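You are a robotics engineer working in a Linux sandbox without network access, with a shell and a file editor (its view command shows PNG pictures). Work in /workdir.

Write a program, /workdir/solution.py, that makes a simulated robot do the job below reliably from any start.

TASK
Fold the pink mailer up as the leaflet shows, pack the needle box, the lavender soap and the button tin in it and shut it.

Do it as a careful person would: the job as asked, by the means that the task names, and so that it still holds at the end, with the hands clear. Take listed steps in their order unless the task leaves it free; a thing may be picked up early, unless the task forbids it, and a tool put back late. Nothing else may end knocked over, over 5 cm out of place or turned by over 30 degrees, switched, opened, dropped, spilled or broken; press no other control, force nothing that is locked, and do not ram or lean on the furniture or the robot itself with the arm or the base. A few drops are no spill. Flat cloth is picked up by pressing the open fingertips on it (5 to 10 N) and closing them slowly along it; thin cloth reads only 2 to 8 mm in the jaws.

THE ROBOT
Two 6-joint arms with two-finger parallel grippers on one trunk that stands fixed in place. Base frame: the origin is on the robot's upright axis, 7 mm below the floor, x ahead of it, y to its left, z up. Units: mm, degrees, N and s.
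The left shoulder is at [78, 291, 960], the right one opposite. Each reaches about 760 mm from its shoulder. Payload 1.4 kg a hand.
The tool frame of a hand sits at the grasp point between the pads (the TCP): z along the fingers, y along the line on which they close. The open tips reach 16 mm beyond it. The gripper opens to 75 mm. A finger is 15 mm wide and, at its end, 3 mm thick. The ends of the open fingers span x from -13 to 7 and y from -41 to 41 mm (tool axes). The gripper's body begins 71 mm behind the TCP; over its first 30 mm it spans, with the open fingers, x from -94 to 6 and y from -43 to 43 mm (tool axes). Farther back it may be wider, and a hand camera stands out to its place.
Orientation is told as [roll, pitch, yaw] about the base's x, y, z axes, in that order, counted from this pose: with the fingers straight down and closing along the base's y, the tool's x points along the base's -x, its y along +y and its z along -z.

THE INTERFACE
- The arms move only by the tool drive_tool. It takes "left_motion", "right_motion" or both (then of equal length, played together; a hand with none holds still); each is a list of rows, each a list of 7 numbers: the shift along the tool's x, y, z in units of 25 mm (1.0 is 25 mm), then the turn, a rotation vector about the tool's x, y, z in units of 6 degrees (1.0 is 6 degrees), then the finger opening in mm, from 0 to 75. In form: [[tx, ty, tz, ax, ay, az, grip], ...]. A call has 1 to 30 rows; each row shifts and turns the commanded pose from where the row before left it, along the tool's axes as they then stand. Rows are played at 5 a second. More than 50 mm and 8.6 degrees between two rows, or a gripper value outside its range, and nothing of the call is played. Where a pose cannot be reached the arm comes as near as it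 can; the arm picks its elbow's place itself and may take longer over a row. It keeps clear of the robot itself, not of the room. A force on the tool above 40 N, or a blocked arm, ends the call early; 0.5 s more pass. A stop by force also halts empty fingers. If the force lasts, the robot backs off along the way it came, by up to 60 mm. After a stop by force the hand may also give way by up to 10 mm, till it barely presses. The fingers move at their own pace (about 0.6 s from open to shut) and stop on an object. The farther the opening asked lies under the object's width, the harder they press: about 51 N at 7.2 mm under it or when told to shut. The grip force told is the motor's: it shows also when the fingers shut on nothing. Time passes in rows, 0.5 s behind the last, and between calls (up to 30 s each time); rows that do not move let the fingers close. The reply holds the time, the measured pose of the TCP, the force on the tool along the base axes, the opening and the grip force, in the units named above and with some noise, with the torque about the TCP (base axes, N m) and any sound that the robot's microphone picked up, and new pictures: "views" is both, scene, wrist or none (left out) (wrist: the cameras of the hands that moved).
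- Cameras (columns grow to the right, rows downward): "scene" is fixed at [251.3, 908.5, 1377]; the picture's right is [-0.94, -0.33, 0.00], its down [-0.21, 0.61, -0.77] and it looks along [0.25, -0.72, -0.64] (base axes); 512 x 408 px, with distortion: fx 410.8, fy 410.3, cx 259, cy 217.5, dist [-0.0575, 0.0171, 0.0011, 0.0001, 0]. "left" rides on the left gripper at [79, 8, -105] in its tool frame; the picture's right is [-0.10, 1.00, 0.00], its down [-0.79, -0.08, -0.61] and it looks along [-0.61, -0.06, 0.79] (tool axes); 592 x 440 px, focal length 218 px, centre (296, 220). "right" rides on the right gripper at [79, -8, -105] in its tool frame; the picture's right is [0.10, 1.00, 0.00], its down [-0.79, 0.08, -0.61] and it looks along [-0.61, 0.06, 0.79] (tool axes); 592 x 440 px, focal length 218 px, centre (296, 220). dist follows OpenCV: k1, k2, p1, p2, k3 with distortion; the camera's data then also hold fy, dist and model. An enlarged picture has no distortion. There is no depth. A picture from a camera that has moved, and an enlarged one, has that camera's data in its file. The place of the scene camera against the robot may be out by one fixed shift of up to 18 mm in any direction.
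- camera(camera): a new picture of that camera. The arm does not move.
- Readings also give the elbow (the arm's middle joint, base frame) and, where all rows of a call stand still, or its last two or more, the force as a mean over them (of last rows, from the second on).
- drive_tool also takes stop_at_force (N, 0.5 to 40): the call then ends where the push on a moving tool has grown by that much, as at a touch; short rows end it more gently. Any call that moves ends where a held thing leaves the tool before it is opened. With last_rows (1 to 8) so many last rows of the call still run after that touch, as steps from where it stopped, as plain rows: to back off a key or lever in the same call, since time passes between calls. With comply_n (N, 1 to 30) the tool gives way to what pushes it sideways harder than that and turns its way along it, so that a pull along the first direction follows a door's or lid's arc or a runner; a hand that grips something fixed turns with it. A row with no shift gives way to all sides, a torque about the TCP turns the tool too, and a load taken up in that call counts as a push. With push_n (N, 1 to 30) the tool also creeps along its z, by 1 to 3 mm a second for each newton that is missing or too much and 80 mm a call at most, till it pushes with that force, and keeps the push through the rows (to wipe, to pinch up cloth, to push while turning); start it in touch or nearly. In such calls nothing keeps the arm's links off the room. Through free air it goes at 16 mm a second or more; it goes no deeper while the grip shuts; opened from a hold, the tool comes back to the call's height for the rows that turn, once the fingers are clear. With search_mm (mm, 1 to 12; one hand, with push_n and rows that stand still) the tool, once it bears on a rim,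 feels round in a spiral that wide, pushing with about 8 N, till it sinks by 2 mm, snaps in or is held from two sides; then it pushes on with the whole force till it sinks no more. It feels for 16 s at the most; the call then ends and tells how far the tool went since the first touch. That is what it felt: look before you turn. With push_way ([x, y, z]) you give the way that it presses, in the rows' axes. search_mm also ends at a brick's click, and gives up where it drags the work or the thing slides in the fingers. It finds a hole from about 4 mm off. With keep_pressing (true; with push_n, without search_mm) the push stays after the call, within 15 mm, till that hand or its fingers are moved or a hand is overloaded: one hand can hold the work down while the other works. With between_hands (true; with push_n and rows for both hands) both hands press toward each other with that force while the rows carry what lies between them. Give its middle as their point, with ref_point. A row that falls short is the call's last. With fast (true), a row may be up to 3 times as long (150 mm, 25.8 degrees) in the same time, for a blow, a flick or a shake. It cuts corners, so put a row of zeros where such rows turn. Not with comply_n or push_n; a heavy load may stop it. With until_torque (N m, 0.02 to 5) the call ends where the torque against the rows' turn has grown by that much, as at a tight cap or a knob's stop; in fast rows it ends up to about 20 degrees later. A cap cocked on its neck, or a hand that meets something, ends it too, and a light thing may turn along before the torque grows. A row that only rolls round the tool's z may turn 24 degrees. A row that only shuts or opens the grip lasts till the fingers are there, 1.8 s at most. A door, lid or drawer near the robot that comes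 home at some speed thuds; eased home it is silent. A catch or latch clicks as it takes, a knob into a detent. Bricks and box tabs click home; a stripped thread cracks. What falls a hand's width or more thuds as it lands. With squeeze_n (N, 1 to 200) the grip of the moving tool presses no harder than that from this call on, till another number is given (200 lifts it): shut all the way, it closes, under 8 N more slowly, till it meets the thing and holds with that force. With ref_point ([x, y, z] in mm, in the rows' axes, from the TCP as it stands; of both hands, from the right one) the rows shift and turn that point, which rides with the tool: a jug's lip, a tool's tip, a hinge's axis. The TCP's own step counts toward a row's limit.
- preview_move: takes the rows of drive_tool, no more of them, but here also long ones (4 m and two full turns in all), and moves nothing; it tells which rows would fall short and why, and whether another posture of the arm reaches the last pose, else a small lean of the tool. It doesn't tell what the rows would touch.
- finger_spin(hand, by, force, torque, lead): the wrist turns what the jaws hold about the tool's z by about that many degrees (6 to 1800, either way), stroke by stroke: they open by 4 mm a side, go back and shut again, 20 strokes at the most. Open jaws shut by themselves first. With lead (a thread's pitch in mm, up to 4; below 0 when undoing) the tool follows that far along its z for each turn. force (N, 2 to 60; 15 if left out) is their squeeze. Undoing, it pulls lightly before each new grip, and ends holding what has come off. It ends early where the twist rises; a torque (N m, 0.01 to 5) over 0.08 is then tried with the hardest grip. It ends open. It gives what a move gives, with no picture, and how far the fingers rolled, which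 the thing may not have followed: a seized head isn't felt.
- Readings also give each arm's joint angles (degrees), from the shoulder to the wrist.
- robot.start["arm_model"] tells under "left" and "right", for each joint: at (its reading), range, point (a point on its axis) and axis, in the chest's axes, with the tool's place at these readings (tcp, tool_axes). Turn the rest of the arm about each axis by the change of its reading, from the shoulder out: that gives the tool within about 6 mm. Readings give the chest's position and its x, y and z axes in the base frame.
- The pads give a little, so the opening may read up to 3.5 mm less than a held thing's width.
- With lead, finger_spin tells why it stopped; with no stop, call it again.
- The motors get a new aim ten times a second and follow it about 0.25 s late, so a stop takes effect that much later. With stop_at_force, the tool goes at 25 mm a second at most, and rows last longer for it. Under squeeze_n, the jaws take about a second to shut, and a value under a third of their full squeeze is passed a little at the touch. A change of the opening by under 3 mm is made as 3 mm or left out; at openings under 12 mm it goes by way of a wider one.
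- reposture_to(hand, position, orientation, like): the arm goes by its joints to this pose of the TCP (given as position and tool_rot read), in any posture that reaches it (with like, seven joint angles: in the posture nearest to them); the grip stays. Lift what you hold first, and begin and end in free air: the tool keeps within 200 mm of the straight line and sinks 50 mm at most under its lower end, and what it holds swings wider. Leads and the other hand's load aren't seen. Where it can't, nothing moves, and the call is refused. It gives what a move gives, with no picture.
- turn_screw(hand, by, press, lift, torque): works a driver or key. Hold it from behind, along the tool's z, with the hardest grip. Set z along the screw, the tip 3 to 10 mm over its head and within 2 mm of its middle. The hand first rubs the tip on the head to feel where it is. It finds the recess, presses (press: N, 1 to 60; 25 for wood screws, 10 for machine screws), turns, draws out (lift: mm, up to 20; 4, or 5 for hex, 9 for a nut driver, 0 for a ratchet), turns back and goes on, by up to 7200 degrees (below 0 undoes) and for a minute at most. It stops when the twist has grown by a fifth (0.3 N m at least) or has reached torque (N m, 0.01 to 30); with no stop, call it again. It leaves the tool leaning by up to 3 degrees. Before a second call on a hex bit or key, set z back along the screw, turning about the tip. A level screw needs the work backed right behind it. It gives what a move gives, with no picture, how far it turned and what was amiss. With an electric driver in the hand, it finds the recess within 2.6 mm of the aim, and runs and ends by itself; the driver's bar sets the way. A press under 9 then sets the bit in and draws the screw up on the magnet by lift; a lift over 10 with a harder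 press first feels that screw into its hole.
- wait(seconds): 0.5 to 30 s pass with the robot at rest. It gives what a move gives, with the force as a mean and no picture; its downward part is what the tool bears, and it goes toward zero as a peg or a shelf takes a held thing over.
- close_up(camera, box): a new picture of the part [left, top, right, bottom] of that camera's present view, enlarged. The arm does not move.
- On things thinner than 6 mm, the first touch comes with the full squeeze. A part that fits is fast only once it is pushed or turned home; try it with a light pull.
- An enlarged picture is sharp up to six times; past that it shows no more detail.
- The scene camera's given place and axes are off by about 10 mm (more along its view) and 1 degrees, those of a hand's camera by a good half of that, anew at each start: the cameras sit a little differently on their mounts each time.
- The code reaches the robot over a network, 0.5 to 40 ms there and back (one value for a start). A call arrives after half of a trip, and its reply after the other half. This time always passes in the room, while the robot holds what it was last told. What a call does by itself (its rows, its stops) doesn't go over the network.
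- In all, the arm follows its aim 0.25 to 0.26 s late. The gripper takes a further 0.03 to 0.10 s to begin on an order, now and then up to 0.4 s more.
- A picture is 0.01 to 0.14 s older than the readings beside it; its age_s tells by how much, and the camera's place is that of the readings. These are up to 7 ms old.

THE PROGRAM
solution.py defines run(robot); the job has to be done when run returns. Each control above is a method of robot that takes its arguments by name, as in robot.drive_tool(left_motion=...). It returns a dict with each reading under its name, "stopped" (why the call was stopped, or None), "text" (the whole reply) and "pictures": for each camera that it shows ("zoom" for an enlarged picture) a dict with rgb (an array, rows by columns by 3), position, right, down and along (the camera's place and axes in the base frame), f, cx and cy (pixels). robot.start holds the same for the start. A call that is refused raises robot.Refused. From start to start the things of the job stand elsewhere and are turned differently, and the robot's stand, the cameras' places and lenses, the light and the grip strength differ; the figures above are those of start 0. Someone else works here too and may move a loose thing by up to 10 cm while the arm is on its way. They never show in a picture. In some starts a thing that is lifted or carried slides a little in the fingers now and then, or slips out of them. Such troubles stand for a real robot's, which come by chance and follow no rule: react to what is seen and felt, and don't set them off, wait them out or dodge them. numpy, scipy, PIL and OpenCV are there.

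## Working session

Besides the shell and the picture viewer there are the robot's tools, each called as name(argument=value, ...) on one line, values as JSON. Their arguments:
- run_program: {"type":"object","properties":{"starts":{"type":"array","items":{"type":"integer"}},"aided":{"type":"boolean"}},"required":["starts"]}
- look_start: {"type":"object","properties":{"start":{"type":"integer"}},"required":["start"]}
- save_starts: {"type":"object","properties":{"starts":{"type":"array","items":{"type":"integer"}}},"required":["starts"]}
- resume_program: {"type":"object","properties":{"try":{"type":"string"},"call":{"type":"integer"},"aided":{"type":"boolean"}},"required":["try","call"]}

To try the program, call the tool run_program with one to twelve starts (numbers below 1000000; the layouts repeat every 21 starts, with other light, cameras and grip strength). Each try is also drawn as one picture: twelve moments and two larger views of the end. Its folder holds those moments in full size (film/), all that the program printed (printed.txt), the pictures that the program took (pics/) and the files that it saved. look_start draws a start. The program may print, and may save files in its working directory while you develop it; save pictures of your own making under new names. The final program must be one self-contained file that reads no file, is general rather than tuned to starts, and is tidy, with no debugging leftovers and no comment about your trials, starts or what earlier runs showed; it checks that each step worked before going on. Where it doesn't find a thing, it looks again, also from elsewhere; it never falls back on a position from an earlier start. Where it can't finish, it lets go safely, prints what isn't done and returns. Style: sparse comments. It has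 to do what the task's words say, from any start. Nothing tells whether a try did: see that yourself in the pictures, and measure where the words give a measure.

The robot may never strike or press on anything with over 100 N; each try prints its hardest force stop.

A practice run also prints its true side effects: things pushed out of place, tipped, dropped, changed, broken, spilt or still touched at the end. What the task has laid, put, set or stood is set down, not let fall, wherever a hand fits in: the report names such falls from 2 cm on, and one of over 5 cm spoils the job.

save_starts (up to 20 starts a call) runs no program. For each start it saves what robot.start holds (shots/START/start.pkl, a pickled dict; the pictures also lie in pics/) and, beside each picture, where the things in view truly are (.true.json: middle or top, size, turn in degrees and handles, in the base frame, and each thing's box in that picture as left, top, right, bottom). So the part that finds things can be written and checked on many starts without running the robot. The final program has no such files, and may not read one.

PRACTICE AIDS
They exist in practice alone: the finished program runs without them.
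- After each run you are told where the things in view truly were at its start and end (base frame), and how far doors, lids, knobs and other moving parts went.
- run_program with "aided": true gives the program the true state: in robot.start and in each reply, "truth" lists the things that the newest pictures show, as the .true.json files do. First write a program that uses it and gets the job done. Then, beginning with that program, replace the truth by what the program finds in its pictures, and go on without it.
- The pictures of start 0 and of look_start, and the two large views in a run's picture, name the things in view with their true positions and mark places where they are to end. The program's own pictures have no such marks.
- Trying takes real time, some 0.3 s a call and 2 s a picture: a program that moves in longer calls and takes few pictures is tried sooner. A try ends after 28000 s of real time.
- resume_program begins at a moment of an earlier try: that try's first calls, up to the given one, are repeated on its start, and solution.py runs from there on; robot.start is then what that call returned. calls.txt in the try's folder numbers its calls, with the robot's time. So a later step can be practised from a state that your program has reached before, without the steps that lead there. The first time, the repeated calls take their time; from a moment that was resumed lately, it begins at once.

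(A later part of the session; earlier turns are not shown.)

resume_program(try="083_start16", call=230, aided=true)

```text
start 16: the program crashed; ended at 569 s after 30 calls; force stops 0; side effects: swap box right inner is still touched; picture: runs/084_start16/film.png
truly, at the start (base frame, mm): pink mailer middle [457.0, 249.0, 733.0], turned 156.0 degrees; needle box middle [520.0, -233.0, 747.0], turned 21.0 degrees; pink mailer inside top [455.0, 245.0, 734.0], turned 156.0 degrees; lavender soap middle [492.0, -142.0, 748.0], turned 12.0 degrees; button tin middle [547.0, -325.0, 748.0], turned 17.0 degrees; pink mailer back wall middle [419.0, 164.0, 733.0], turned to -0.0 degrees (shut 90.0, open 0.0); pink mailer right back ear middle [310.0, 215.0, 733.0], turned to 0.0 degrees (shut 90.0, open 0.0); pink mailer lid middle [381.0, 81.0, 733.0], turned to -0.0 degrees (shut 90.0, open 0.0); pink mailer right lid wing middle [277.0, 128.0, 733.0], turned to 0.0 degrees (shut 90.0, open 0.0); pink mailer right outer wall middle [334.0, 304.0, 733.0], turned to -0.0 degrees (shut 90.0, open 0.0); pink mailer tuck flap middle [346.0, 1.0, 733.0], turned to -0.0 degrees (shut 90.0, open 0.0); pink mailer left back ear middle [529.0, 116.0, 733.0], turned to 0.0 degrees (shut 90.0, open 0.0); pink mailer left lid wing middle [486.0, 34.0, 733.0], turned to 0.0 degrees (shut 90.0, open 0.0); pink mailer right wall top middle [297.0, 320.0, 733.0], turned to 0.0 degrees (shut 90.0, open 0.0); pink mailer right inner wall middle [262.0, 337.0, 733.0], turned to 0.0 degrees (shut 90.0, open 0.0); pink mailer front wall middle [495.0, 334.0, 733.0], turned to 0.0 degrees (shut 90.0, open 0.0)
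truly, at the end (base frame, mm): pink mailer middle [376.0, 122.0, 793.0], turned 177.0 degrees; needle box middle [520.0, -233.0, 747.0], turned 21.0 degrees; pink mailer inside top [376.0, 118.0, 794.0], turned 177.0 degrees; lavender soap middle [503.0, -137.0, 748.0], turned 11.0 degrees; button tin middle [547.0, -324.0, 748.0], turned 17.0 degrees; pink mailer front wall middle [392.0, 184.0, 837.0], turned to 69.2 degrees (shut 90.0, open 0.0); pink mailer right front ear middle [280.0, 204.0, 864.0], turned to -33.0 degrees (shut 90.0, open 0.0); pink mailer back wall middle [366.0, 31.0, 778.0], turned to -1.0 degrees (shut 90.0, open 0.0); pink mailer left front ear middle [504.0, 190.0, 802.0], turned to -32.6 degrees (shut 90.0, open 0.0); pink mailer right outer wall middle [247.0, 129.0, 832.0], turned to 4.3 degrees (shut 90.0, open 0.0); pink mailer lid middle [361.0, -59.0, 777.0], turned to 17.6 degrees (shut 90.0, open 0.0); pink mailer right back ear middle [251.0, 39.0, 810.0], turned to 0.3 degrees (shut 90.0, open 0.0); pink mailer right wall top middle [210.0, 131.0, 846.0], turned to 2.4 degrees (shut 90.0, open 0.0); pink mailer right lid wing middle [251.0, -52.0, 807.0], turned to -1.8 degrees (shut 90.0, open 0.0); pink mailer left back ear middle [482.0, 25.0, 746.0], turned to 1.2 degrees (shut 90.0, open 0.0); pink mailer left outer wall middle [506.0, 114.0, 759.0], turned to 3.3 degrees (shut 90.0, open 0.0)
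truly, parts that move: pink mailer back wall turns from 90 (shut) to 0 (open) degrees: -0 at the start, -1.3 to 12.2 on the way, -1 at the end; pink mailer right back ear turns from 90 (shut) to 0 (open) degrees: 0 at the start, 0 to 0.3 on the way, 0.3 at the end; pink mailer lid turns from 90 (shut) to 0 (open) degrees: -0 at the start, -0 to 44.8 on the way, 17.6 at the end; pink mailer right lid wing turns from 90 (shut) to 0 (open) degrees: 0 at the start, -15.1 to 0 on the way, -1.8 at the end; pink mailer right outer wall turns from 90 (shut) to 0 (open) degrees: -0 at the start, -0.1 to 4.3 on the way, 4.3 at the end; pink mailer tuck flap turns from 90 (shut) to 0 (open) degrees: -0 at the start, -0 to 9.3 on the way, 0.8 at the end; pink mailer left back ear turns from 90 (shut) to 0 (open) degrees: 0 at the start, 0 to 1.4 on the way, 1.2 at the end; pink mailer left lid wing turns from 90 (shut) to 0 (open) degrees: 0 at the start, 0 to 2 on the way, 0 at the end
plan 3 right       [  0.  -18.    1.4] z [-0.1  0.1 -1. ] x [ 1.   0.3 -0.1] [-23.  32. 122.  16.   1. -68.] -1
      [ 99.8 233.5   0.3] z [-0.7 -0.2 -0.6] x [ 0.4 -0.9 -0.2] [  7.  41. 142. -45.  30.  49.] -1
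      [ 95.1 219.9   0.3] z [-0.7 -0.2 -0.6] x [ 0.4 -0.9 -0.2] [ 10.  41. 143. -47.  28.  51.] -1
      [ 91.6 205.4  39.1] z [-0.7 -0.2 -0.6] x [ 0.4 -0.9 -0.2] [ 13.  30. 145. -39.  26.  54.] -1
      [ 90.  182.4  77.6] z [-0.7 -0.2 -0.6] x [ 0.4 -0.9 -0.2] [ 18.  20. 146. -31.  23.  57.] -1
      [ 88.8 149.9 108.2] z [-0.7 -0.2 -0.6] x [ 0.4 -0.9 -0.2] [ 24.  12. 146. -25.  18.  62.] -1
      [ 88.4 110.9 129.4] z [-0.7 -0.2 -0.6] x [ 0.4 -0.9 -0.2] [ 32.   7. 145. -21.  12.  68.] -1
      [ 88.4  72.1 139. ] z [-0.7 -0.2 -0.6] x [ 0.4 -0.9 -0.2] [ 40.   6. 143. -19.   6.  73.] -1
      [ 88.4  33.  137.6] z [-0.7 -0.2 -0.6] x [ 0.4 -0.9 -0.2] [ 48.   8. 141. -19.   0.  78.] -1
236 .hold l -4,-27,-0 e -4,-9,-2 F -0,-2,22 w11.2 [401, 100, 733] y-143 front=85 back=4 lid=10 fe-=-33 fe+=-33 w+=-15
238 g1.00 r 84,235,15 e -11,15,15 F 8,6,14  [401, 101, 733] y-142 
240 g0.58 r 84,206,46 e -8,0,7 F -2,1,-3  back=0 lid=16 w+=-3
242 g0.34 r 85,181,82 e -5,-1,4 F -2,2,-3  
244 g0.30 r 84,148,114 e -4,-2,6 F -0,-0,-4  
246 g0.30 r 85,109,134 e -4,-2,5 F -1,-0,-3  
248 g0.30 r 87,69,143 e -1,-3,4 F -0,1,-3  
250 g0.30 r 88,30,138 e -0,-3,1 F 5,2,1  
252 g0.30 r 88,30,138 e -0,-3,1 F 4,1,1  
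   ## STOP 24 stopped in row 5 (left hand): the held thing left the tool; the commanded pose is now the measured one
Traceback (most recent call last):
  File "solution.py", line 1992, in run
    H.raise_back()
    ~~~~~~~~~~~~^^
  File "solution.py", line 1630, in raise_back
    self.look({'back': 39, 'lid': 21, 'front': 76})
    ~~~~~~~~~^^^^^^^^^^^^^^^^^^^^^^^^^^^^^^^^^^^^^^
  File "solution.py", line 1559, in look
    views = self.watch(np.mean(spots, 0))
  File "solution.py", line 1550, in watch
    scene = View(self.rig.robot.start['pictures']['scene'], self.rig)
                 ~~~~~~~~~~~~~~~~~~~~~~~~~~~~~~~~^^^^^^^^^
KeyError: 'scene'
```

```bash
cd /workdir && cat > /tmp/t.py <<'EOF'
exec(open('/workdir/exp/feas.py').read())
H=fake_job('083_start2/538');r=recipe_of(H,'fold_tuck');print(fmt(H.mailer))
for p in (H.mailer.pose,(425,35,-105)):
    why(H,*r(H.mailer.moved(*p)));pl=H.plan(*r(H.mailer.moved(*p)));print(pl.cost)
    if pl.path: m=H.mailer;H.mailer=m.moved(*p);plan_of(H,pl.hold+pl.path);H.mailer=m
fmap('fold_tuck',TRAY,xs=(380,420,460),ys=(-40,0,40,80,160),ws=range(-60,-131,-5))
EOF
OMP_NUM_THREADS=1 python3 /tmp/t.py
```

```text
[417.8  32.6 735.7] y-106.4 front=89 back=88 lid=-41 tuck=-1 fe-=90 be-=90 o-=90 t-=91 i-=89 fe+=90 be+=90 w+=1 o+=90 t+=90 i+=90
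   0 left [99, 99, 99, 99, 99, 99, 99, 99, 99, 99, 99, 99] [99, 99, 99, 99, 99, 0, 0, 0, 0, 0, 0, 0]
   0 right [12, 99, 99, 99, 99, 99, 99, 99, 99, 99, 99, 99] [12, 99, 99, 99, 24, 47, 7, 3, 3, 32, 32, 7]
   1 left [99, 99, 99, 99, 99, 99, 99, 99, 99, 99, 99, 99] [99, 99, 99, 99, 99, 51, 42, 4, 4, 17, 17, 2]
   1 right [1, 3, 4, 5, 6, 6, 7, 99, 99, 99, 99, 99] [1, 1, 1, 1, 0, 0, 0, 0, 0, 0, 0, 0]
   holds left [8, 13, 1, 2, 1, 1, 1, 1]
   holds right [99, 9, 5, 1, 5, 1, 4, 1]
60
   0 left [99, 99, 99, 99, 99, 99, 99, 99, 99, 99, 99, 99] [99, 99, 99, 99, 99, 0, 0, 0, 0, 0, 0, 0]
   0 right [28, 99, 99, 99, 99, 99, 99, 99, 99, 99, 99, 99] [28, 99, 99, 99, 99, 47, 16, 3, 3, 38, 38, 7]
   1 left [99, 99, 99, 99, 99, 99, 99, 99, 99, 99, 99, 99] [99, 99, 99, 99, 99, 51, 50, 3, 3, 14, 14, 2]
   1 right [1, 3, 4, 5, 6, 7, 8, 9, 11, 12, 13, 14] [1, 1, 1, 0, 0, 0, 0, 0, 0, 0, 0, 0]
   holds left [8, 14, 1, 2, 1, 2, 1, 1]
   holds right [99, 8, 5, 1, 5, 1, 4, 1]
20.25897392238297
      [-95.4  -0.   53.6] z [ 0.   0.6 -0.8] x [ 0.  -0.8 -0.6] [-25.  25. 122.  -2.   6.  -9.] 30
      [109.  165.7 187.4] z [-1. -0. -0.] x [ 0.  -0.7 -0.7] [  0.  50.  98. -58.  75.  44.] 40
      [ 64.  165.7 187.4] z [-1. -0. -0.] x [ 0.  -0.7 -0.7] [  5.  52.  93. -55.  70.  44.] -1
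      [ 64.  165.7 187.4] z [-1. -0. -0.] x [ 0.  -0.7 -0.7] [  5.  52.  93. -55.  70.  44.] 0
      [ 64.  149.8 197.4] z [-1. -0. -0.] x [ 0.  -0.4 -0.9] [  7.  45. 102. -57.  68.  21.] -1
      [ 64.  131.3 200.4] z [-1.  0. -0.] x [ 0.  0. -1.] [  8.  39. 112. -61.  67.  -3.] -1
      [ 64.  113.1 195.7] z [-1.  0. -0.] x [ 0.   0.4 -0.9] [ 10.  36. 121. -67.  65. -26.] -1
      [ 64.   98.2 184.3] z [-1.  0. -0.] x [ 0.   0.8 -0.7] [ 12.  37. 128. -75.  63. -49.] -1
      [ 64.  89. 168.] z [-1.  0. -0.] x [ 0.   1.  -0.3] [ 14.  43. 131. -84.  61. -72.] -1
      [ 64.  89. 168.] z [-1.  0. -0.] x [ 0.   1.  -0.3] [ 14.  43. 131. -84.  61. -72.] -1
      [ 64.  102.  188.3] z [-1.  0. -0.] x [ 0.   0.7 -0.7] [ 12.  37. 126. -73.  63. -42.] -1
      [ 64.  102.  188.3] z [-1.  0. -0.] x [ 0.   0.7 -0.7] [ 12.  37. 126. -73.  63. -42.] 40
      [109.  102.  188.3] z [-1.  0. -0.] x [ 0.   0.7 -0.7] [  5.  34. 131. -76.  70. -42.] -1
fold_tuck () yaw [-60, -65, -70, -75, -80, -85, -90, -95, -100, -105, -110, -115, -120, -125, -130] x (380, 420, 460)
 -40 1111113......bb|111112...c..bbb|211112...cbbbbc
   0 1...........bbc|11112...cbbbbbe|11112...cbbbbbc
  40 ......dbbbbbbdf|1..2...cbbbbbff|1112...cbbbbcee
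  80 .....dbbbbbbe..|.....dcbbbbceff|112...ccbbbbeff
 160 ....cbbbbd.....|.....cbbbdf....|2......bbcfff.d
```

```bash
cd /workdir && cat > /tmp/t.py <<'EOF'
exec(open('/workdir/exp/lays.py').read())
v,u=np.nonzero(CHART<255);P=(np.stack([u,v],1)-700)/2;c=P.mean(0);print(c,np.linalg.norm(P-c,axis=1).mean(),len(P)/4)
for n in range(20):
    H=layout(n);print(n,H.mailer.pose,round(H.table.offset),round(bearing(H.table.inward)),round(H.plan(*lid_prying(H.mailer)).cost),H.table.things[0].middle[:2])
EOF
OMP_NUM_THREADS=1 python3 /tmp/t.py
```

```text
[-0. 61.] 146.61361903989618 137665.25
0 [424. 273. -23.] 216 3 35 [ 448. -164.]
1 [431. 182. -70.] 196 -9 60 [ 375. -245.]
2 [360. 378. -66.] 264 19 60 [606.  18.]
3 [438. 219. -35.] 304 11 51 [ 556. -175.]
4 [ 402.  229. -148.] 208 -3 22 [ 359. -264.]
5 [ 447.  288. -128.] 224 -9 60 [ 536. -220.]
6 [423. 362. -53.] 284 9 60 [594. -40.]
7 [356. 199. -69.] 200 5 60 [564. -96.]
8 [ 448.   91. -105.] 252 -9 60 [ 539. -342.]
9 [438. -27. -31.] 180 -13 14 [ 362. -337.]
10 [462.  71. -97.] 312 -6 60 [ 512. -295.]
11 [ 363.  178. -151.] 224 -1 9 [ 429. -196.]
12 [ 401.   77. -139.] 184 -6 18 [ 497. -351.]
13 [427. 121. -63.] 228 -15 60 [ 382. -280.]
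14 [331. 326. -72.] 212 12 60 [515. -26.]
15 [299. 142. -65.] 216 -9 15 [ 433. -287.]
16 [ 457.  249. -204.] 236 10 22 [ 520. -233.]
17 [473. 138. -36.] 236 3 60 [ 463. -274.]
18 [460. 276. -99.] 264 5 60 [ 513. -128.]
19 [446. 123. -93.] 264 -13 60 [ 478. -289.]
```

```bash
cd /workdir && cat > /tmp/p.py <<'EOF'
exec(open('exp/ed.py').read())
sub('src/55_strokes.py','''def prying(shapes, edge, force):
    """A stroke that presses the fingers' flat side against the edge of a flat panel and so lifts it."""
    level = rim(shapes[0], edge)[1]
    options = np.array([attitude(-Z, np.cross(Z, level * side)) @ spin(Y, lean)
                        for side in (-1, 1) for lean in range(-30, 31, 5)])

    def point(shape, out, up, **more):
        place, outward, _ = rim(shape, edge)
        return dict(at=lambda tools: place + 3 * level + out * outward + (up + 7 * abs(tools[..., 2:, 0])) * Z,
                    shape=shape, options=options, wish=lambda tools: (tools[..., 2, 0] / 0.25) ** 2,
                    steady=100, step=12, **more)

    lifting = [point(shape, 0, -1, push=-force * rim(shape, edge)[1], touch=[edge[0]]) for shape in shapes[1:]]
    return [point(shapes[0], 14, 22), point(shapes[0], 8, -CARD / 2), *lifting, point(shapes[-1], 15, 0, push=0 * Z)]
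''','''def beside(shape, edge, out, up=-CARD / 2, **more):
    """A stroke's point with the upright fingers' flat side toward the edge of a panel."""
    place, outward, _ = rim(shape, edge)
    level = shape.way(*edge[2])
    options = np.vstack([attitude(-Z, np.cross(Z, level * side)) @ spin(Y, np.arange(-30, 31, 5)) for side in (-1, 1)])
    return dict(at=lambda tools: place + 3 * level + out * outward + (up + 7 * abs(tools[..., 2:, 0])) * Z, shape=shape,
                options=options, wish=lambda tools: (tools[..., 2, 0] / 0.25) ** 2, **{'steady': 100, 'step': 12, **more})


def prying(shapes, edge, force):
    """A stroke that presses against the edge of a flat panel and so lifts it."""
    lifting = [beside(shape, edge, 0, -1, push=-force * rim(shape, edge)[1], touch=[edge[0]]) for shape in shapes[1:]]
    return [beside(shapes[0], edge, 14, 22), beside(shapes[0], edge, 8), *lifting, beside(shapes[-1], edge, 15, 0, push=0 * Z)]


def nudging(shapes, edge):
    """A stroke that pushes the flat blank by an edge through some poses."""
    pushing = [beside(shape, edge, 0, push=-3 * Z - 2 * shape.way(*edge[2]), touch=NAMES, steady=10) for shape in shapes]
    return [beside(shapes[0], edge, 18, 22), beside(shapes[0], edge, 14), *pushing,
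            beside(shapes[-1], edge, 8, 4, push=0 * Z, rows=3), beside(shapes[-1], edge, 14, 25)]
''')
between('src/55_strokes.py',"def dragging","def watching","")
sub('src/55_strokes.py',"for spot in spots]\n\n\n\n","for spot in spots]\n\n\n")
sub('src/60_work.py',"class Hands:",'''def slides(blank):
    """Edges by which the flat blank can be pushed, each with the poses that it then goes through."""
    middle, gyration, step = vec(0, 61, 0), 147, 12
    for panel, point, outward in zip(EDGE_PANEL[::2], EDGE_POINT[::2], EDGE_OUTWARD[::2]):
        along = 17 * np.cross(Z, outward)
        free, *flanks = blank.distance(blank.at(*point) + [16 * outward, along - 3 * outward, -along - 3 * outward] @ blank.axes.T)
        for way in spin(Z, vec(-18, 0, 18)) @ -outward if free > 13 and max(flanks) < 0 else ():
            rate = np.degrees(np.cross(point - middle, way)[2] * step / gyration ** 2)
            yaws = blank.yaw + rate * np.arange(1, 17)
            places = blank.at(*middle) + np.cumsum(spin(Z, yaws - rate / 2) @ way * step, 0) - spin(Z, yaws) @ middle
            yield (NAMES[panel], point[:2], outward[:2]), np.vstack([blank.pose, np.c_[places[:, :2], yaws]])


class Hands:''')
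between('src/60_work.py',"    def shift","    def watch",'''    def nudge(self, goal):
        """The plan for the push that takes the flat blank nearest to a pose."""
        edges, poses = zip(*slides(self.mailer))
        lack = np.maximum(self.table.lack(self.mailer, np.array(poses)), 0)
        left = apart(np.array(poses), goal) + 5 * (np.maximum.accumulate(lack, 1) - lack[:, :1] + lack)
        for _ in range(150):
            which, length = np.unravel_index(left[:, 1:].argmin(), left[:, 1:].shape)
            shapes = [self.mailer.moved(*poses[which][round(i)]) for i in np.linspace(0, length + 1, length // 4 + 2)]
            plan = self.plan([nudging(shapes, edges[which])], limit=EASY)
            if plan.path:
                break
            left[which, max(length - 1, 0):] = np.inf
        return plan

    def tow(self, goal):
        """The plan that leads the mailer toward a pose by its front wall."""
        start = self.mailer.pose
        for share in (1, 0.6, 0.3):
            shapes = [self.mailer.moved(*pose) for pose in np.linspace(start, start + share * (goal - start), 6)]
            plan = self.plan([leading(shapes, ('front', (u, -105), (0, -1)), 30) for u in (-30, 30)])
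            if plan.cost < 45:
                break
        return plan

    def shift(self, goal):
        """Slide the mailer toward another pose."""
        plan = (self.tow if self.mailer['front'] > 55 else self.nudge)(self.stopover(goal))
        print('   shift', plan.path and plan.path[-1]['shape'].pose.round(), round(plan.cost), plan.arm and plan.arm.side)  # DEBUG
        arm, path = self.begin(plan)
        self.rig.move(arm, *path[1:-2], dict(rows=2), squeeze_n=30)
        self.note(arm, 'slid')  # DEBUG
        self.rig.move(arm, dict(at=arm.aim[0] + np.clip(arm.aim[0] - arm.tip, -12, 12) * [1, 1, 0], rows=3))
        self.rig.move(arm, *path[-2:])
        self.mailer = path[-1]['shape']
        self.look({})

''')
between('src/60_work.py',"        plan = self.plan(*recipe(self.mailer))\n        for enough","        print('plan'",'''        goal = None
        for attempt in range(9):
            plan = self.plan(*recipe(self.mailer))
            if plan.cost < easy + 2 * attempt:
                break
            if goal is None or apart(self.mailer.pose, goal) < 15:
                goal = self.best_pose(recipe, usual, plan.cost - 6)
            if goal is None or attempt == 8:
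                break
            self.shift(goal)
''')
sub('src/60_work.py',"            plan = self.plan(*recipe(self.mailer.moved(*pose)), limit=limit)\n","            strokes, holds = recipe(self.mailer.moved(*pose))\n            plan = self.plan([[dict(point, wary=True) for point in points] for points in strokes], holds, limit)\n")
sub('src/45_plan.py',"            cost += 3 / np.maximum(slack - 2, 0.1) + (q[:, 4] / 75) ** 8\n","            cost += 3 / np.maximum(slack - 2, 0.1) + (q[:, 4] / 75) ** 8 + ('wary' in point) * beyond(-slack, -9, 2.5)\n")
sub('src/45_plan.py','''        return [dict(at=at, axes=axes, step=np.clip(at[2] - self.table.height, 6, 22 if arm.load else 45), push=0 * Z,
                     grip=grip) for at, axes in zip(tips, tools)]''','''        steps = np.clip(tips[:, 2] - self.table.height, 6, 22 if arm.load else 45)
        return ([dict(grip=grip, rows=4)] * (abs(grip - arm.grip) > 10)
                + [dict(at=at, axes=axes, step=step, push=0 * Z, grip=grip) for at, axes, step in zip(tips, tools, steps)])''')
sub('src/45_plan.py',"[dict(grip=grip, rows=4)] * (abs(grip - arm.grip) > 10)","[dict(grip=grip, rows=4)] * int(abs(grip - arm.grip) > 10)")
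sub('src/60_work.py',"point.get('grip', 0)), point)\n","point.get('grip', 0)), point, squeeze_n=20)\n")
between('src/70_job.py',"    pose = job.best_pose","    for arm in rig.arms:\n        job.park","    job.arrange(lid_prying, crosswise(blank), EASY - 6)\n")
sub('exp/walk.py',"H.shift(H.best_pose(lid_prying,crosswise(H.mailer),HARD))","H.arrange(lid_prying,crosswise(H.mailer),EASY-6)")
sub('exp/dbg.py',"    rig=Rig(Spy(robot));more=load_state","    if 'scene' not in robot.start['pictures']: robot.start['pictures']['scene']=pickle.load(open(f\"/workdir/shots/{int(path.split('start')[1].split('/')[0])%21}/start.pkl\",'rb'))['pictures']['scene']\n    rig=Rig(Spy(robot));more=load_state")
EOF
python3 /tmp/p.py && ./build.sh exp/e43.py && cat > /tmp/t.py <<'EOF'
exec(open('/workdir/exp/lays.py').read())
import io
def one(n):
    o=io.StringIO();t0=time.time()
    with contextlib.redirect_stdout(o):
        H=layout(n);H.table.tall=4*ndimage.distance_transform_edt(~ndimage.binary_opening(H.table.tall<=0,iterations=10));p=H.mailer.pose
        try: H.arrange(lid_prying,crosswise(H.mailer),EASY-6)
        except Trouble as e: print(e)
    print(n,p,re.sub(r'\s+',' ',o.getvalue()).replace('.','').replace('shift','').replace('best pose','B').replace('left','l').replace('right','r'),round(time.time()-t0),flush=True)
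with multiprocessing.get_context('fork').Pool(2) as P: P.map(one,range(20),1)
EOF
cp /tmp/t.py exp/walk0.py; OMP_NUM_THREADS=1 python3 /tmp/t.py
```

```text
1 [431. 182. -70.]  B [395 80 -30] 11 1  [386 101 -44] 13 l plan 17 l  2
0 [424. 273. -23.]  B [395 95 -30] 12 1  [382 114 -34] 9 l plan 12 l  3
2 [360. 378. -66.]  B [350 215 -55] 21 2  [344 235 -51] 4 l plan 20 l  3
3 [438. 219. -35.]  B [410 95 -30] 12 1  [429 95 -23] 3 l plan 12 l  2
4 [ 402.  229. -148.] plan 22 r  0
5 [ 447.  288. -128.]  B [ 410 170 -145] 18 1  [ 403 198 -148] 18 l plan 16 r  2
6 [423. 362. -53.]  B [365 230 -10] 17 2  [431 273 -20] 26 l  [380 277 -23] 11 l plan 24 l  7
7 [356. 199. -69.]  B [380 170 -30] 14 1  [342 156 -52] 17 l  [364 179 -36] 22 l plan 14 l  6
9 [438. -27. -31.] plan 14 l  1
8 [ 448.   91. -105.]  B [ 395 80 -150] 10 1  [ 410 137 -139] 25 r plan 23 r  3
11 [ 363.  178. -151.] plan 9 r  0
12 [ 401.   77. -139.] plan 18 r  1
13 [427. 121. -63.]  B [395 80 -30] 11 1  [389 55 -39] 14 l plan 13 l  2
10 [462.  71. -97.]  B [440 80 -30] 16 1  [518 69 -68] 17 r  [479 25 -41] 15 l  [490 70 -38] 2 r  [478 51 -30] 23 l plan 21 l  6
15 [299. 142. -65.] plan 15 l  1
14 [331. 326. -72.]  B [395 230 -25] 21 1  [407 316 -38] 24 l  [402 227 -25] 4 l plan 21 l  5
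16 [ 457.  249. -204.] plan 22 r  3
18 [460. 276. -99.]  B [395 140 -30] 13 1  [405 203 -62] 27 l  [386 151 -38] 28 l plan 15 l  3
17 [473. 138. -36.]  B [395 80 -30] 11 1  [464 150 -39] 16 r  [452 114 -30] 9 l  [436 120 -35] 13 r  [415 77 -30] 23 l plan 15 l  5
19 [446. 123. -93.]  B [395 50 -25] 10 1  [503 125 -64] 17 r  [464 26 -35] 18 l plan 25 l  4
```

```bash
cd /workdir && cat > /tmp/p.py <<'EOF'
exec(open('exp/ed.py').read())
between('src/70_job.py',"        thing.packed = True\n","        self.rig.move(arm, grasp)",'''        self.find(thing)
        thing.packed = True
        try:
            arm, (over, grasp, above, down) = self.prepare(recipe, vec(400, -20, -90))
        finally:
            thing.packed = False
        place, yaw = thing.middle, thing.yaw
        self.snap(arm, 'over')  # DEBUG
        if not locate(thing, [self.rig.view(arm)], 25) or not thing.round and abs(sin(thing.yaw - yaw)) > 0.15:
            raise Trouble(f'the {thing.name} has been moved')
        print('  off', thing.middle - place, round(thing.yaw - yaw), end=' ')  # DEBUG
        grasp['at'] += (thing.middle - place) * [1, 1, 0]
        thing.packed = True
''')
sub('src/70_job.py',"        self.note(arm, '.held')  # DEBUG\n","        self.snap(arm, 'held')  # DEBUG\n")
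sub('src/70_job.py',"        self.note(arm, '.above')  # DEBUG\n","        self.snap(arm, 'above')  # DEBUG\n")
sub('src/70_job.py',"        self.rig.settle(arm)\n        self.rig.move(arm, dict(down, grip=0, step=6)","        self.rig.settle(arm)\n        self.snap(arm, 'low')  # DEBUG\n        self.rig.move(arm, dict(down, grip=0, step=6)")
sub('src/70_job.py',"        self.note(arm, '.down')  # DEBUG\n        self.rig.move(arm, dict(at=above['at'], step=14))\n","        self.rig.move(arm, dict(at=above['at'], step=14))\n        self.snap(arm, 'after', thing)  # DEBUG\n")
sub('src/70_job.py',"    def pack(self, thing):",'''    def find(self, thing):
        for aside in (0, 0), (-80, 120), (-80, -120), (80, 0):
            if locate(thing, self.watch(thing.middle + vec(*aside, 0))[:2], 400):
                return
        raise Trouble(f'the {thing.name} is not to be seen')

    def pack(self, thing):''')
open('exp/dbg.py','a').write('''def _snap(H,arm,tag,thing=None):
    if DRY: return
    v=H.rig.view(arm);n=callno(H);S=H.rig.robot;save_views([v],f'{tag}{n:04d}.views');T={k:t for k,t in S.T.items() if t['n']>=S.moved}
    pickle.dump(dict(guess=H.mailer.state,true=true_mailer(H).state,T=T),open(f'{tag}{n:04d}.pkl','wb'))
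    if thing and thing.name in T and 'pink mailer' in T: t=T[thing.name];m=S.mailer();print('put',m.local(vec(*t['centre'])),round((t['yaw']-m.yaw)%180-90),t['tilt'],end=' ')
''')
sub('exp/sim.py',"Rig.view=lambda *a,**k:None","Rig.view=lambda *a,**k:None\nlocate=lambda *a:True")
EOF
python3 /tmp/p.py && cat > exp/e42.py <<'EOF'
@logged
def run(robot):
    rb=Job.raise_back
    def raise_back(H):
        Hands.quiet=0
        try: rb(H)
        finally: Hands.quiet=1
    Job.raise_back=raise_back
    Hands.quiet=0
    H=fresh(robot);Hands.quiet=1;H.work()
EOF
./build.sh exp/e42.py && OMP_NUM_THREADS=1 python3 exp/walk.py 10 16 18 8
```

```text
multiprocessing.pool.RemoteTraceback: 
"""
Traceback (most recent call last):
  File "/workdir/exp/walk.py", line 13, in one
    task[0](*task[1:]);c=int(re.findall(r'plan (-?\d+)',o.getvalue()[k:])[-1])
    ~~~~~~~^^^^^^^^^^^
  File "<string>", line 1752, in pack
AttributeError: 'Job' object has no attribute 'snap'
"""

The above exception was the direct cause of the following exception:

Traceback (most recent call last):
  File "/workdir/exp/walk.py", line 24, in <module>
    with multiprocessing.get_context('fork').Pool(2) as P: P.map(one,[int(a) for a in sys.argv[1:]] or range(20),1)
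                                                           ~~~~~^^^^^^^^^^^^^^^^^^^^^^^^^^^^^^^^^^^^^^^^^^^^^^^^^^^
AttributeError: 'Job' object has no attribute 'snap'
```

```bash
cd /workdir && echo "Hands.snap=_snap" >> exp/dbg.py && sed -i 's/vec(\*aside, 0))\[:2\], 400)/vec(*aside, 0))[:2], 150)/' src/70_job.py && ./build.sh exp/e42.py && OMP_NUM_THREADS=1 python3 exp/walk.py 10 16 18 8
```

```text
10 1238s cpu 33 shifts 8 fold_wing-=28
16 1222s cpu 52 shifts 6 RAISE_BACK:A HAND FINDS NO FREE WAY
8 1179s cpu 34 shifts 5
18 1397s cpu 69 shifts 13 fold_earb1=30
```

```bash
cd /workdir && head -20 /tmp/walk16.txt && cat > /tmp/t.py <<'EOF'
exec(open('/workdir/exp/lays.py').read())
H=layout(16);H.table.tall=4*ndimage.distance_transform_edt(~ndimage.binary_opening(H.table.tall<=0,iterations=10))
H.arrange(lid_prying,crosswise(H.mailer),EASY-6)
r=Planner.route
def route(P,arm,goal,m,grip=None):
    try: return r(P,arm,goal,m,grip)
    except Trouble:
        ends=np.array([solve(arm.side,*arm.aim)[0],goal]);g=arm.grip if grip is None else grip
        print(arm.side,ends,m.local(chain(arm.side,ends)[0]),P.crowding(arm,ends,g,[m],P.body(P.rig.other(arm)),least=10),P.crowding(arm,ends,g,[m],[],least=10),P.crowding(arm,ends,g,[],[],least=10));raise
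Planner.route=route
for i in range(4):
    t=next(H.to_do());t[0](*t[1:])
EOF
OMP_NUM_THREADS=1 python3 /tmp/t.py 2>&1 | grep -v '^  \|Trace'
```

```text
plan 22 right >> start_lid
plan 22 right >> start_front
plan 10 right >> fold_front
plan 19 left >> raise_back
plan 14 right plan 3 left >> fold_back
   best pose [ 395   65 -110] 12 1
   shift [ 395.   65. -110.] 2 left
plan 12 right >> fold_earf1
   best pose [ 380   65 -100] 13 2
   shift [ 380.   65. -100.] 1 left
plan 13 right >> fold_earb1
plan 13 right >> fold_earf-
plan 12 left >> fold_earb-
plan 13 left >> start_side1
plan 9 right >> raise_side1
plan 2 right >> roll_side1
plan 12 right >> start_side-
plan 10 left >> raise_side-
plan 4 left >> roll_side-
plan 18 left >> packn
plan 22 right plan 22 right plan 10 right plan 19 left plan 14 right right [[ 70.   45.8  80.5  44.6 -17.9 -27.4]
 [ 28.9  64.3  38.5  64.5  48.8  49.7]] [[ 96.3 215.5  69.8]
 [-48.6 151.9 173.6]] [7.3 9.4] [7.3 9.4] [ -2.4 -56.4]
Trouble: a hand finds no free way
```

```bash
cd /workdir && cat > /tmp/p.py <<'EOF'
exec(open('exp/ed.py').read())
sub('src/45_plan.py',"others, point.get('touch', ()))","others, point.get('touch', ()), point.get('room', 0))")
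sub('src/55_strokes.py',"options=ATTITUDES, grip=75,\n","options=ATTITUDES, grip=75, room=30,\n")
between('src/60_work.py',"    def travel","    def park",'''    def travel(self, arm, q, grip=None):
        """Waypoints to a posture; the other hand steps aside if need be."""
        self.rig.confirm(arm)
        with contextlib.suppress(Trouble):
            return self.planner.route(arm, q, self.mailer, grip)
        other = self.rig.other(arm)
        if other is not self.holder:
            self.rig.confirm(other)
            self.rig.move(other, *self.planner.route(other, PARKED[other.side], self.mailer))
        return self.planner.route(arm, q, self.mailer, grip)

''')
EOF
python3 /tmp/p.py && ./build.sh exp/e42.py && OMP_NUM_THREADS=1 python3 exp/walk.py 16 14
```

```text
16 1215s cpu 57 shifts 6 RAISE_BACK:A HAND FINDS NO FREE WAY
14 1590s cpu 93 shifts 19 fold_earb1=29
```

```bash
cd /workdir && cat >> /tmp/t.py <<'EOF'
EOF
python3 - <<'EOF'
s=open('/tmp/t.py').read()
s=s.replace(";raise\n","""
        print(fmt(m),'z',arm.aim[1][:,2]@m.axes,'x',arm.aim[1][:,0]@m.axes)
        for e in ends:
            for q in sidesteps(arm.side,e)[1]: print(m.local(chain(arm.side,q)[0]),P.crowding(arm,np.linspace(e,q,8),g,[m],P.body(P.rig.other(arm)),least=10),round(span(e,q)))
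        raise SystemExit
""")
open('/tmp/t.py','w').write(s)
EOF
OMP_NUM_THREADS=1 python3 /tmp/t.py 2>&1
```

```text
plan 22 right plan 22 right plan 10 right plan 19 left plan 14 right right [[ 70.   45.8  80.5  44.6 -17.9 -27.4]
 [ 25.3  57.5  63.4  41.8  58.4  65. ]] [[ 96.3 215.5  69.8]
 [-58.2 163.7 158. ]] [ 7.3 13.9] [ 7.3 13.9] [ -2.4 -66.6]
[457. 249. 733.] y-204.0 front=76 back=39 lid=21 z [-0.3 -0.2 -0.9] x [-0.5  0.9 -0. ]
[ 96.3 215.5  69.8] [7.3 7.3 7.3 7.3 7.3 7.3 7.3 7.3] 0
[111.1 224.  116.8] [ 7.3  2.7  4.6  7.6  7.5  4.3 -1.3 -5.6] 10
[125.9 232.6 163.8] [ 7.3  4.3  7.  -1.7 -5.6 -5.6 -5.6 -5.6] 21
[ 96.3 215.5 114.8] [ 7.3  4.8 -0.2 -2.  -2.1 -2.8 -5.1 -5.6] 10
[ 96.3 215.5 169.8] [ 7.3 -0.1 -1.2 -5.6 -5.6 -1.   1.2 -0.5] 24
[180.3 183.2  89.8] [ 7.3  9.  21.2 34.2 42.  47.5 58.1 74.4] 38
[178.5 252.1  89.8] [ 7.3 17.3 36.9 42.  42.  42.  39.7 39. ] 21
[128.6 299.5  89.8] [ 7.3 12.  26.2 40.2 42.  41.3 39.  39. ] 36
[ 59.7 297.7  89.8] [ 7.3 -1.8 -4.3 -3.9 -5.3 -5.6 -4.6 -2.9] 39
[-58.2 163.7 158. ] [13.9 13.9 13.9 13.9 13.9 13.9 13.9 13.9] 0
[-85.5 197.4 183. ] [13.9 13.8 13.8 13.7 14.1 13.1 11.2  5.8] 17
[-112.7  231.   208. ] [13.9 14.1 12.8  8.8 -0.7 -5.6 -5.6 -5.6] 38
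[-58.2 163.7 203. ] [13.9 16.4 15.2 14.1  9.6  4.7  0.4 -3.8] 9
[-58.2 163.7 258. ] [13.9 16.2  6.9 -5.  -5.6 -5.6 -5.6 -5.6] 25
[-21.6  81.5 178. ] [13.9 15.8 15.1 10.7 18.8 12.2  8.6 13.1] 31
[ 25.8 131.5 178. ] [13.9 16.3 18.4 19.8 23.3 22.7 22.5 27.3] 35
[ 24.  200.3 178. ] [13.9 15.1 19.4 18.2 15.2 13.5  9.8  4. ] 50
[-26.  247.7 178. ] [13.9 14.8  9.8  1.2 -5.6 -5.6 -5.6 -5.6] 41
[-94.8 245.9 178. ] [13.9 13.7  7.6 -1.3 -5.6 -5.6 -5.6 -5.6] 28
```

```bash
cd /workdir && grep -n "room" src/45_plan.py src/55_strokes.py; cat >> /tmp/t2.py <<'EOF'
EOF
python3 - <<'EOF'
s=open('/tmp/t.py').read()
s=s.replace("        for e in ends:","""        c,p=P.stroke(arm,[watching(m,arm,m.at(0,60,30))],P.body(P.rig.other(arm)));print(c,p and p[0]['q'])
        for gg in (0,75):
            b=balls(arm.side,goal,gg);print((m.distance(b)-BALL_RADIUS).round())
        raise SystemExit
        for e in ends:""")
open('/tmp/t2.py','w').write(s)
EOF
OMP_NUM_THREADS=1 python3 /tmp/t2.py 2>&1
```

```text
src/45_plan.py:4:    """Balls that fill the shut hand: place from the fingertips, radius, finger (-1, 0, 1) and room wanted."""
src/45_plan.py:84:        """By how many mm each posture lacks the room it wants."""
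src/45_plan.py:86:        gaps = np.minimum(points[..., 2] - self.table.height + 2, self.table.room(points))
src/45_plan.py:95:        """The cost of some postures at a stroke's point, from the room they lack and from how far they yield."""
src/45_plan.py:97:        lack = self.crowding(arm, q + arm.offsets, grip, shapes, others, point.get('touch', ()), point.get('room', 0))
src/55_strokes.py:170:    return dict(at=lambda tools: target - tools @ (EYE + 320 * GAZE), shape=shape, options=ATTITUDES, grip=75, room=30,
plan 22 right plan 22 right plan 10 right plan 19 left plan 14 right right [[ 70.   45.8  80.5  44.6 -17.9 -27.4]
 [ 25.3  57.5  63.4  41.8  58.4  65. ]] [[ 96.3 215.5  69.8]
 [-58.2 163.7 158. ]] [ 7.3 13.9] [ 7.3 13.9] [ -2.4 -66.6]
[457. 249. 733.] y-204.0 front=76 back=39 lid=21 z [-0.3 -0.2 -0.9] x [-0.5  0.9 -0. ]
56.416847014808006 [27.5 58.6 52.3 58.  49.1 47.6]
[ 7.  6.  4.  0.  1.  3. -3. -1.  0.  4. -4. -4. 14.  2. -3. 25. 10.  1. 35. 24.  7. 44. 40. 17. 10.  9.  8.  5.  6.  7.  2.  4.  5.  6.  1.  3. 16.  3. -0. 26. 11. -4. 33. 24.  3. 39. 38. 14. 60.
 56. 58. 60. 58. 60. 49. 41. 46. 39. 29. 35. 42. 42. 59. 49. 41. 21. 40. 34. 20. 22. 24. 26. 27. 27. 32. 32. 32. 24.]
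[22. 23. 24. 27. 26. 25. 30. 28. 26. 33. 31. 29. 38. 35. 32. 45. 39. 36. 55. 47. 40. 62. 58. 45. 45. 44. 42. 40. 41. 42. 39. 39. 40. 39. 37. 38. 43. 37. 35. 48. 39. 33. 50. 46. 34. 52. 56. 40. 60.
 56. 58. 60. 58. 60. 49. 41. 46. 39. 29. 35. 42. 42. 59. 49. 41. 21. 40. 34. 20. 22. 24. 26. 27. 27. 32. 32. 32. 24.]
```

```bash
cd /workdir && cat > /tmp/p.py <<'EOF'
exec(open('exp/ed.py').read())
sub('src/55_strokes.py',"options=ATTITUDES, grip=75, room=30,\n","options=ATTITUDES, grip=38, room=30,\n")
sub('src/30_model.py',"np.full(points.shape[:-1], 75, np.float32)","np.full(points.shape[:-1], 86, np.float32)")
between('src/45_plan.py',"            allowed = np.maximum((tight","        while trail:",'''            allowed = np.maximum((tight + 1 - span(q[..., None, :], ends) / 2).max(-1), -3) + leeway
            return (self.crowding(arm, q, grip, [mailer], others, least=10) <= allowed).all(0)

        for leeway in 0, 7:
            stops, trail = [ends[0]], self.connect(arm.side, ends, free)
            if trail:
                break
        else:
            raise Trouble('a hand finds no free way')
''')
sub('src/45_plan.py',"[0][:10]]\n        raise Trouble('a hand finds no free way')\n","[0][:10]]\n        return None\n")
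sub('src/45_plan.py',"for growth in range(60):","for growth in range(45):")
EOF
python3 /tmp/p.py && ./build.sh exp/e42.py && OMP_NUM_THREADS=1 python3 exp/walk.py 16 4
```

```text
4 1212s cpu 48 shifts 7
16 1238s cpu 55 shifts 6
```

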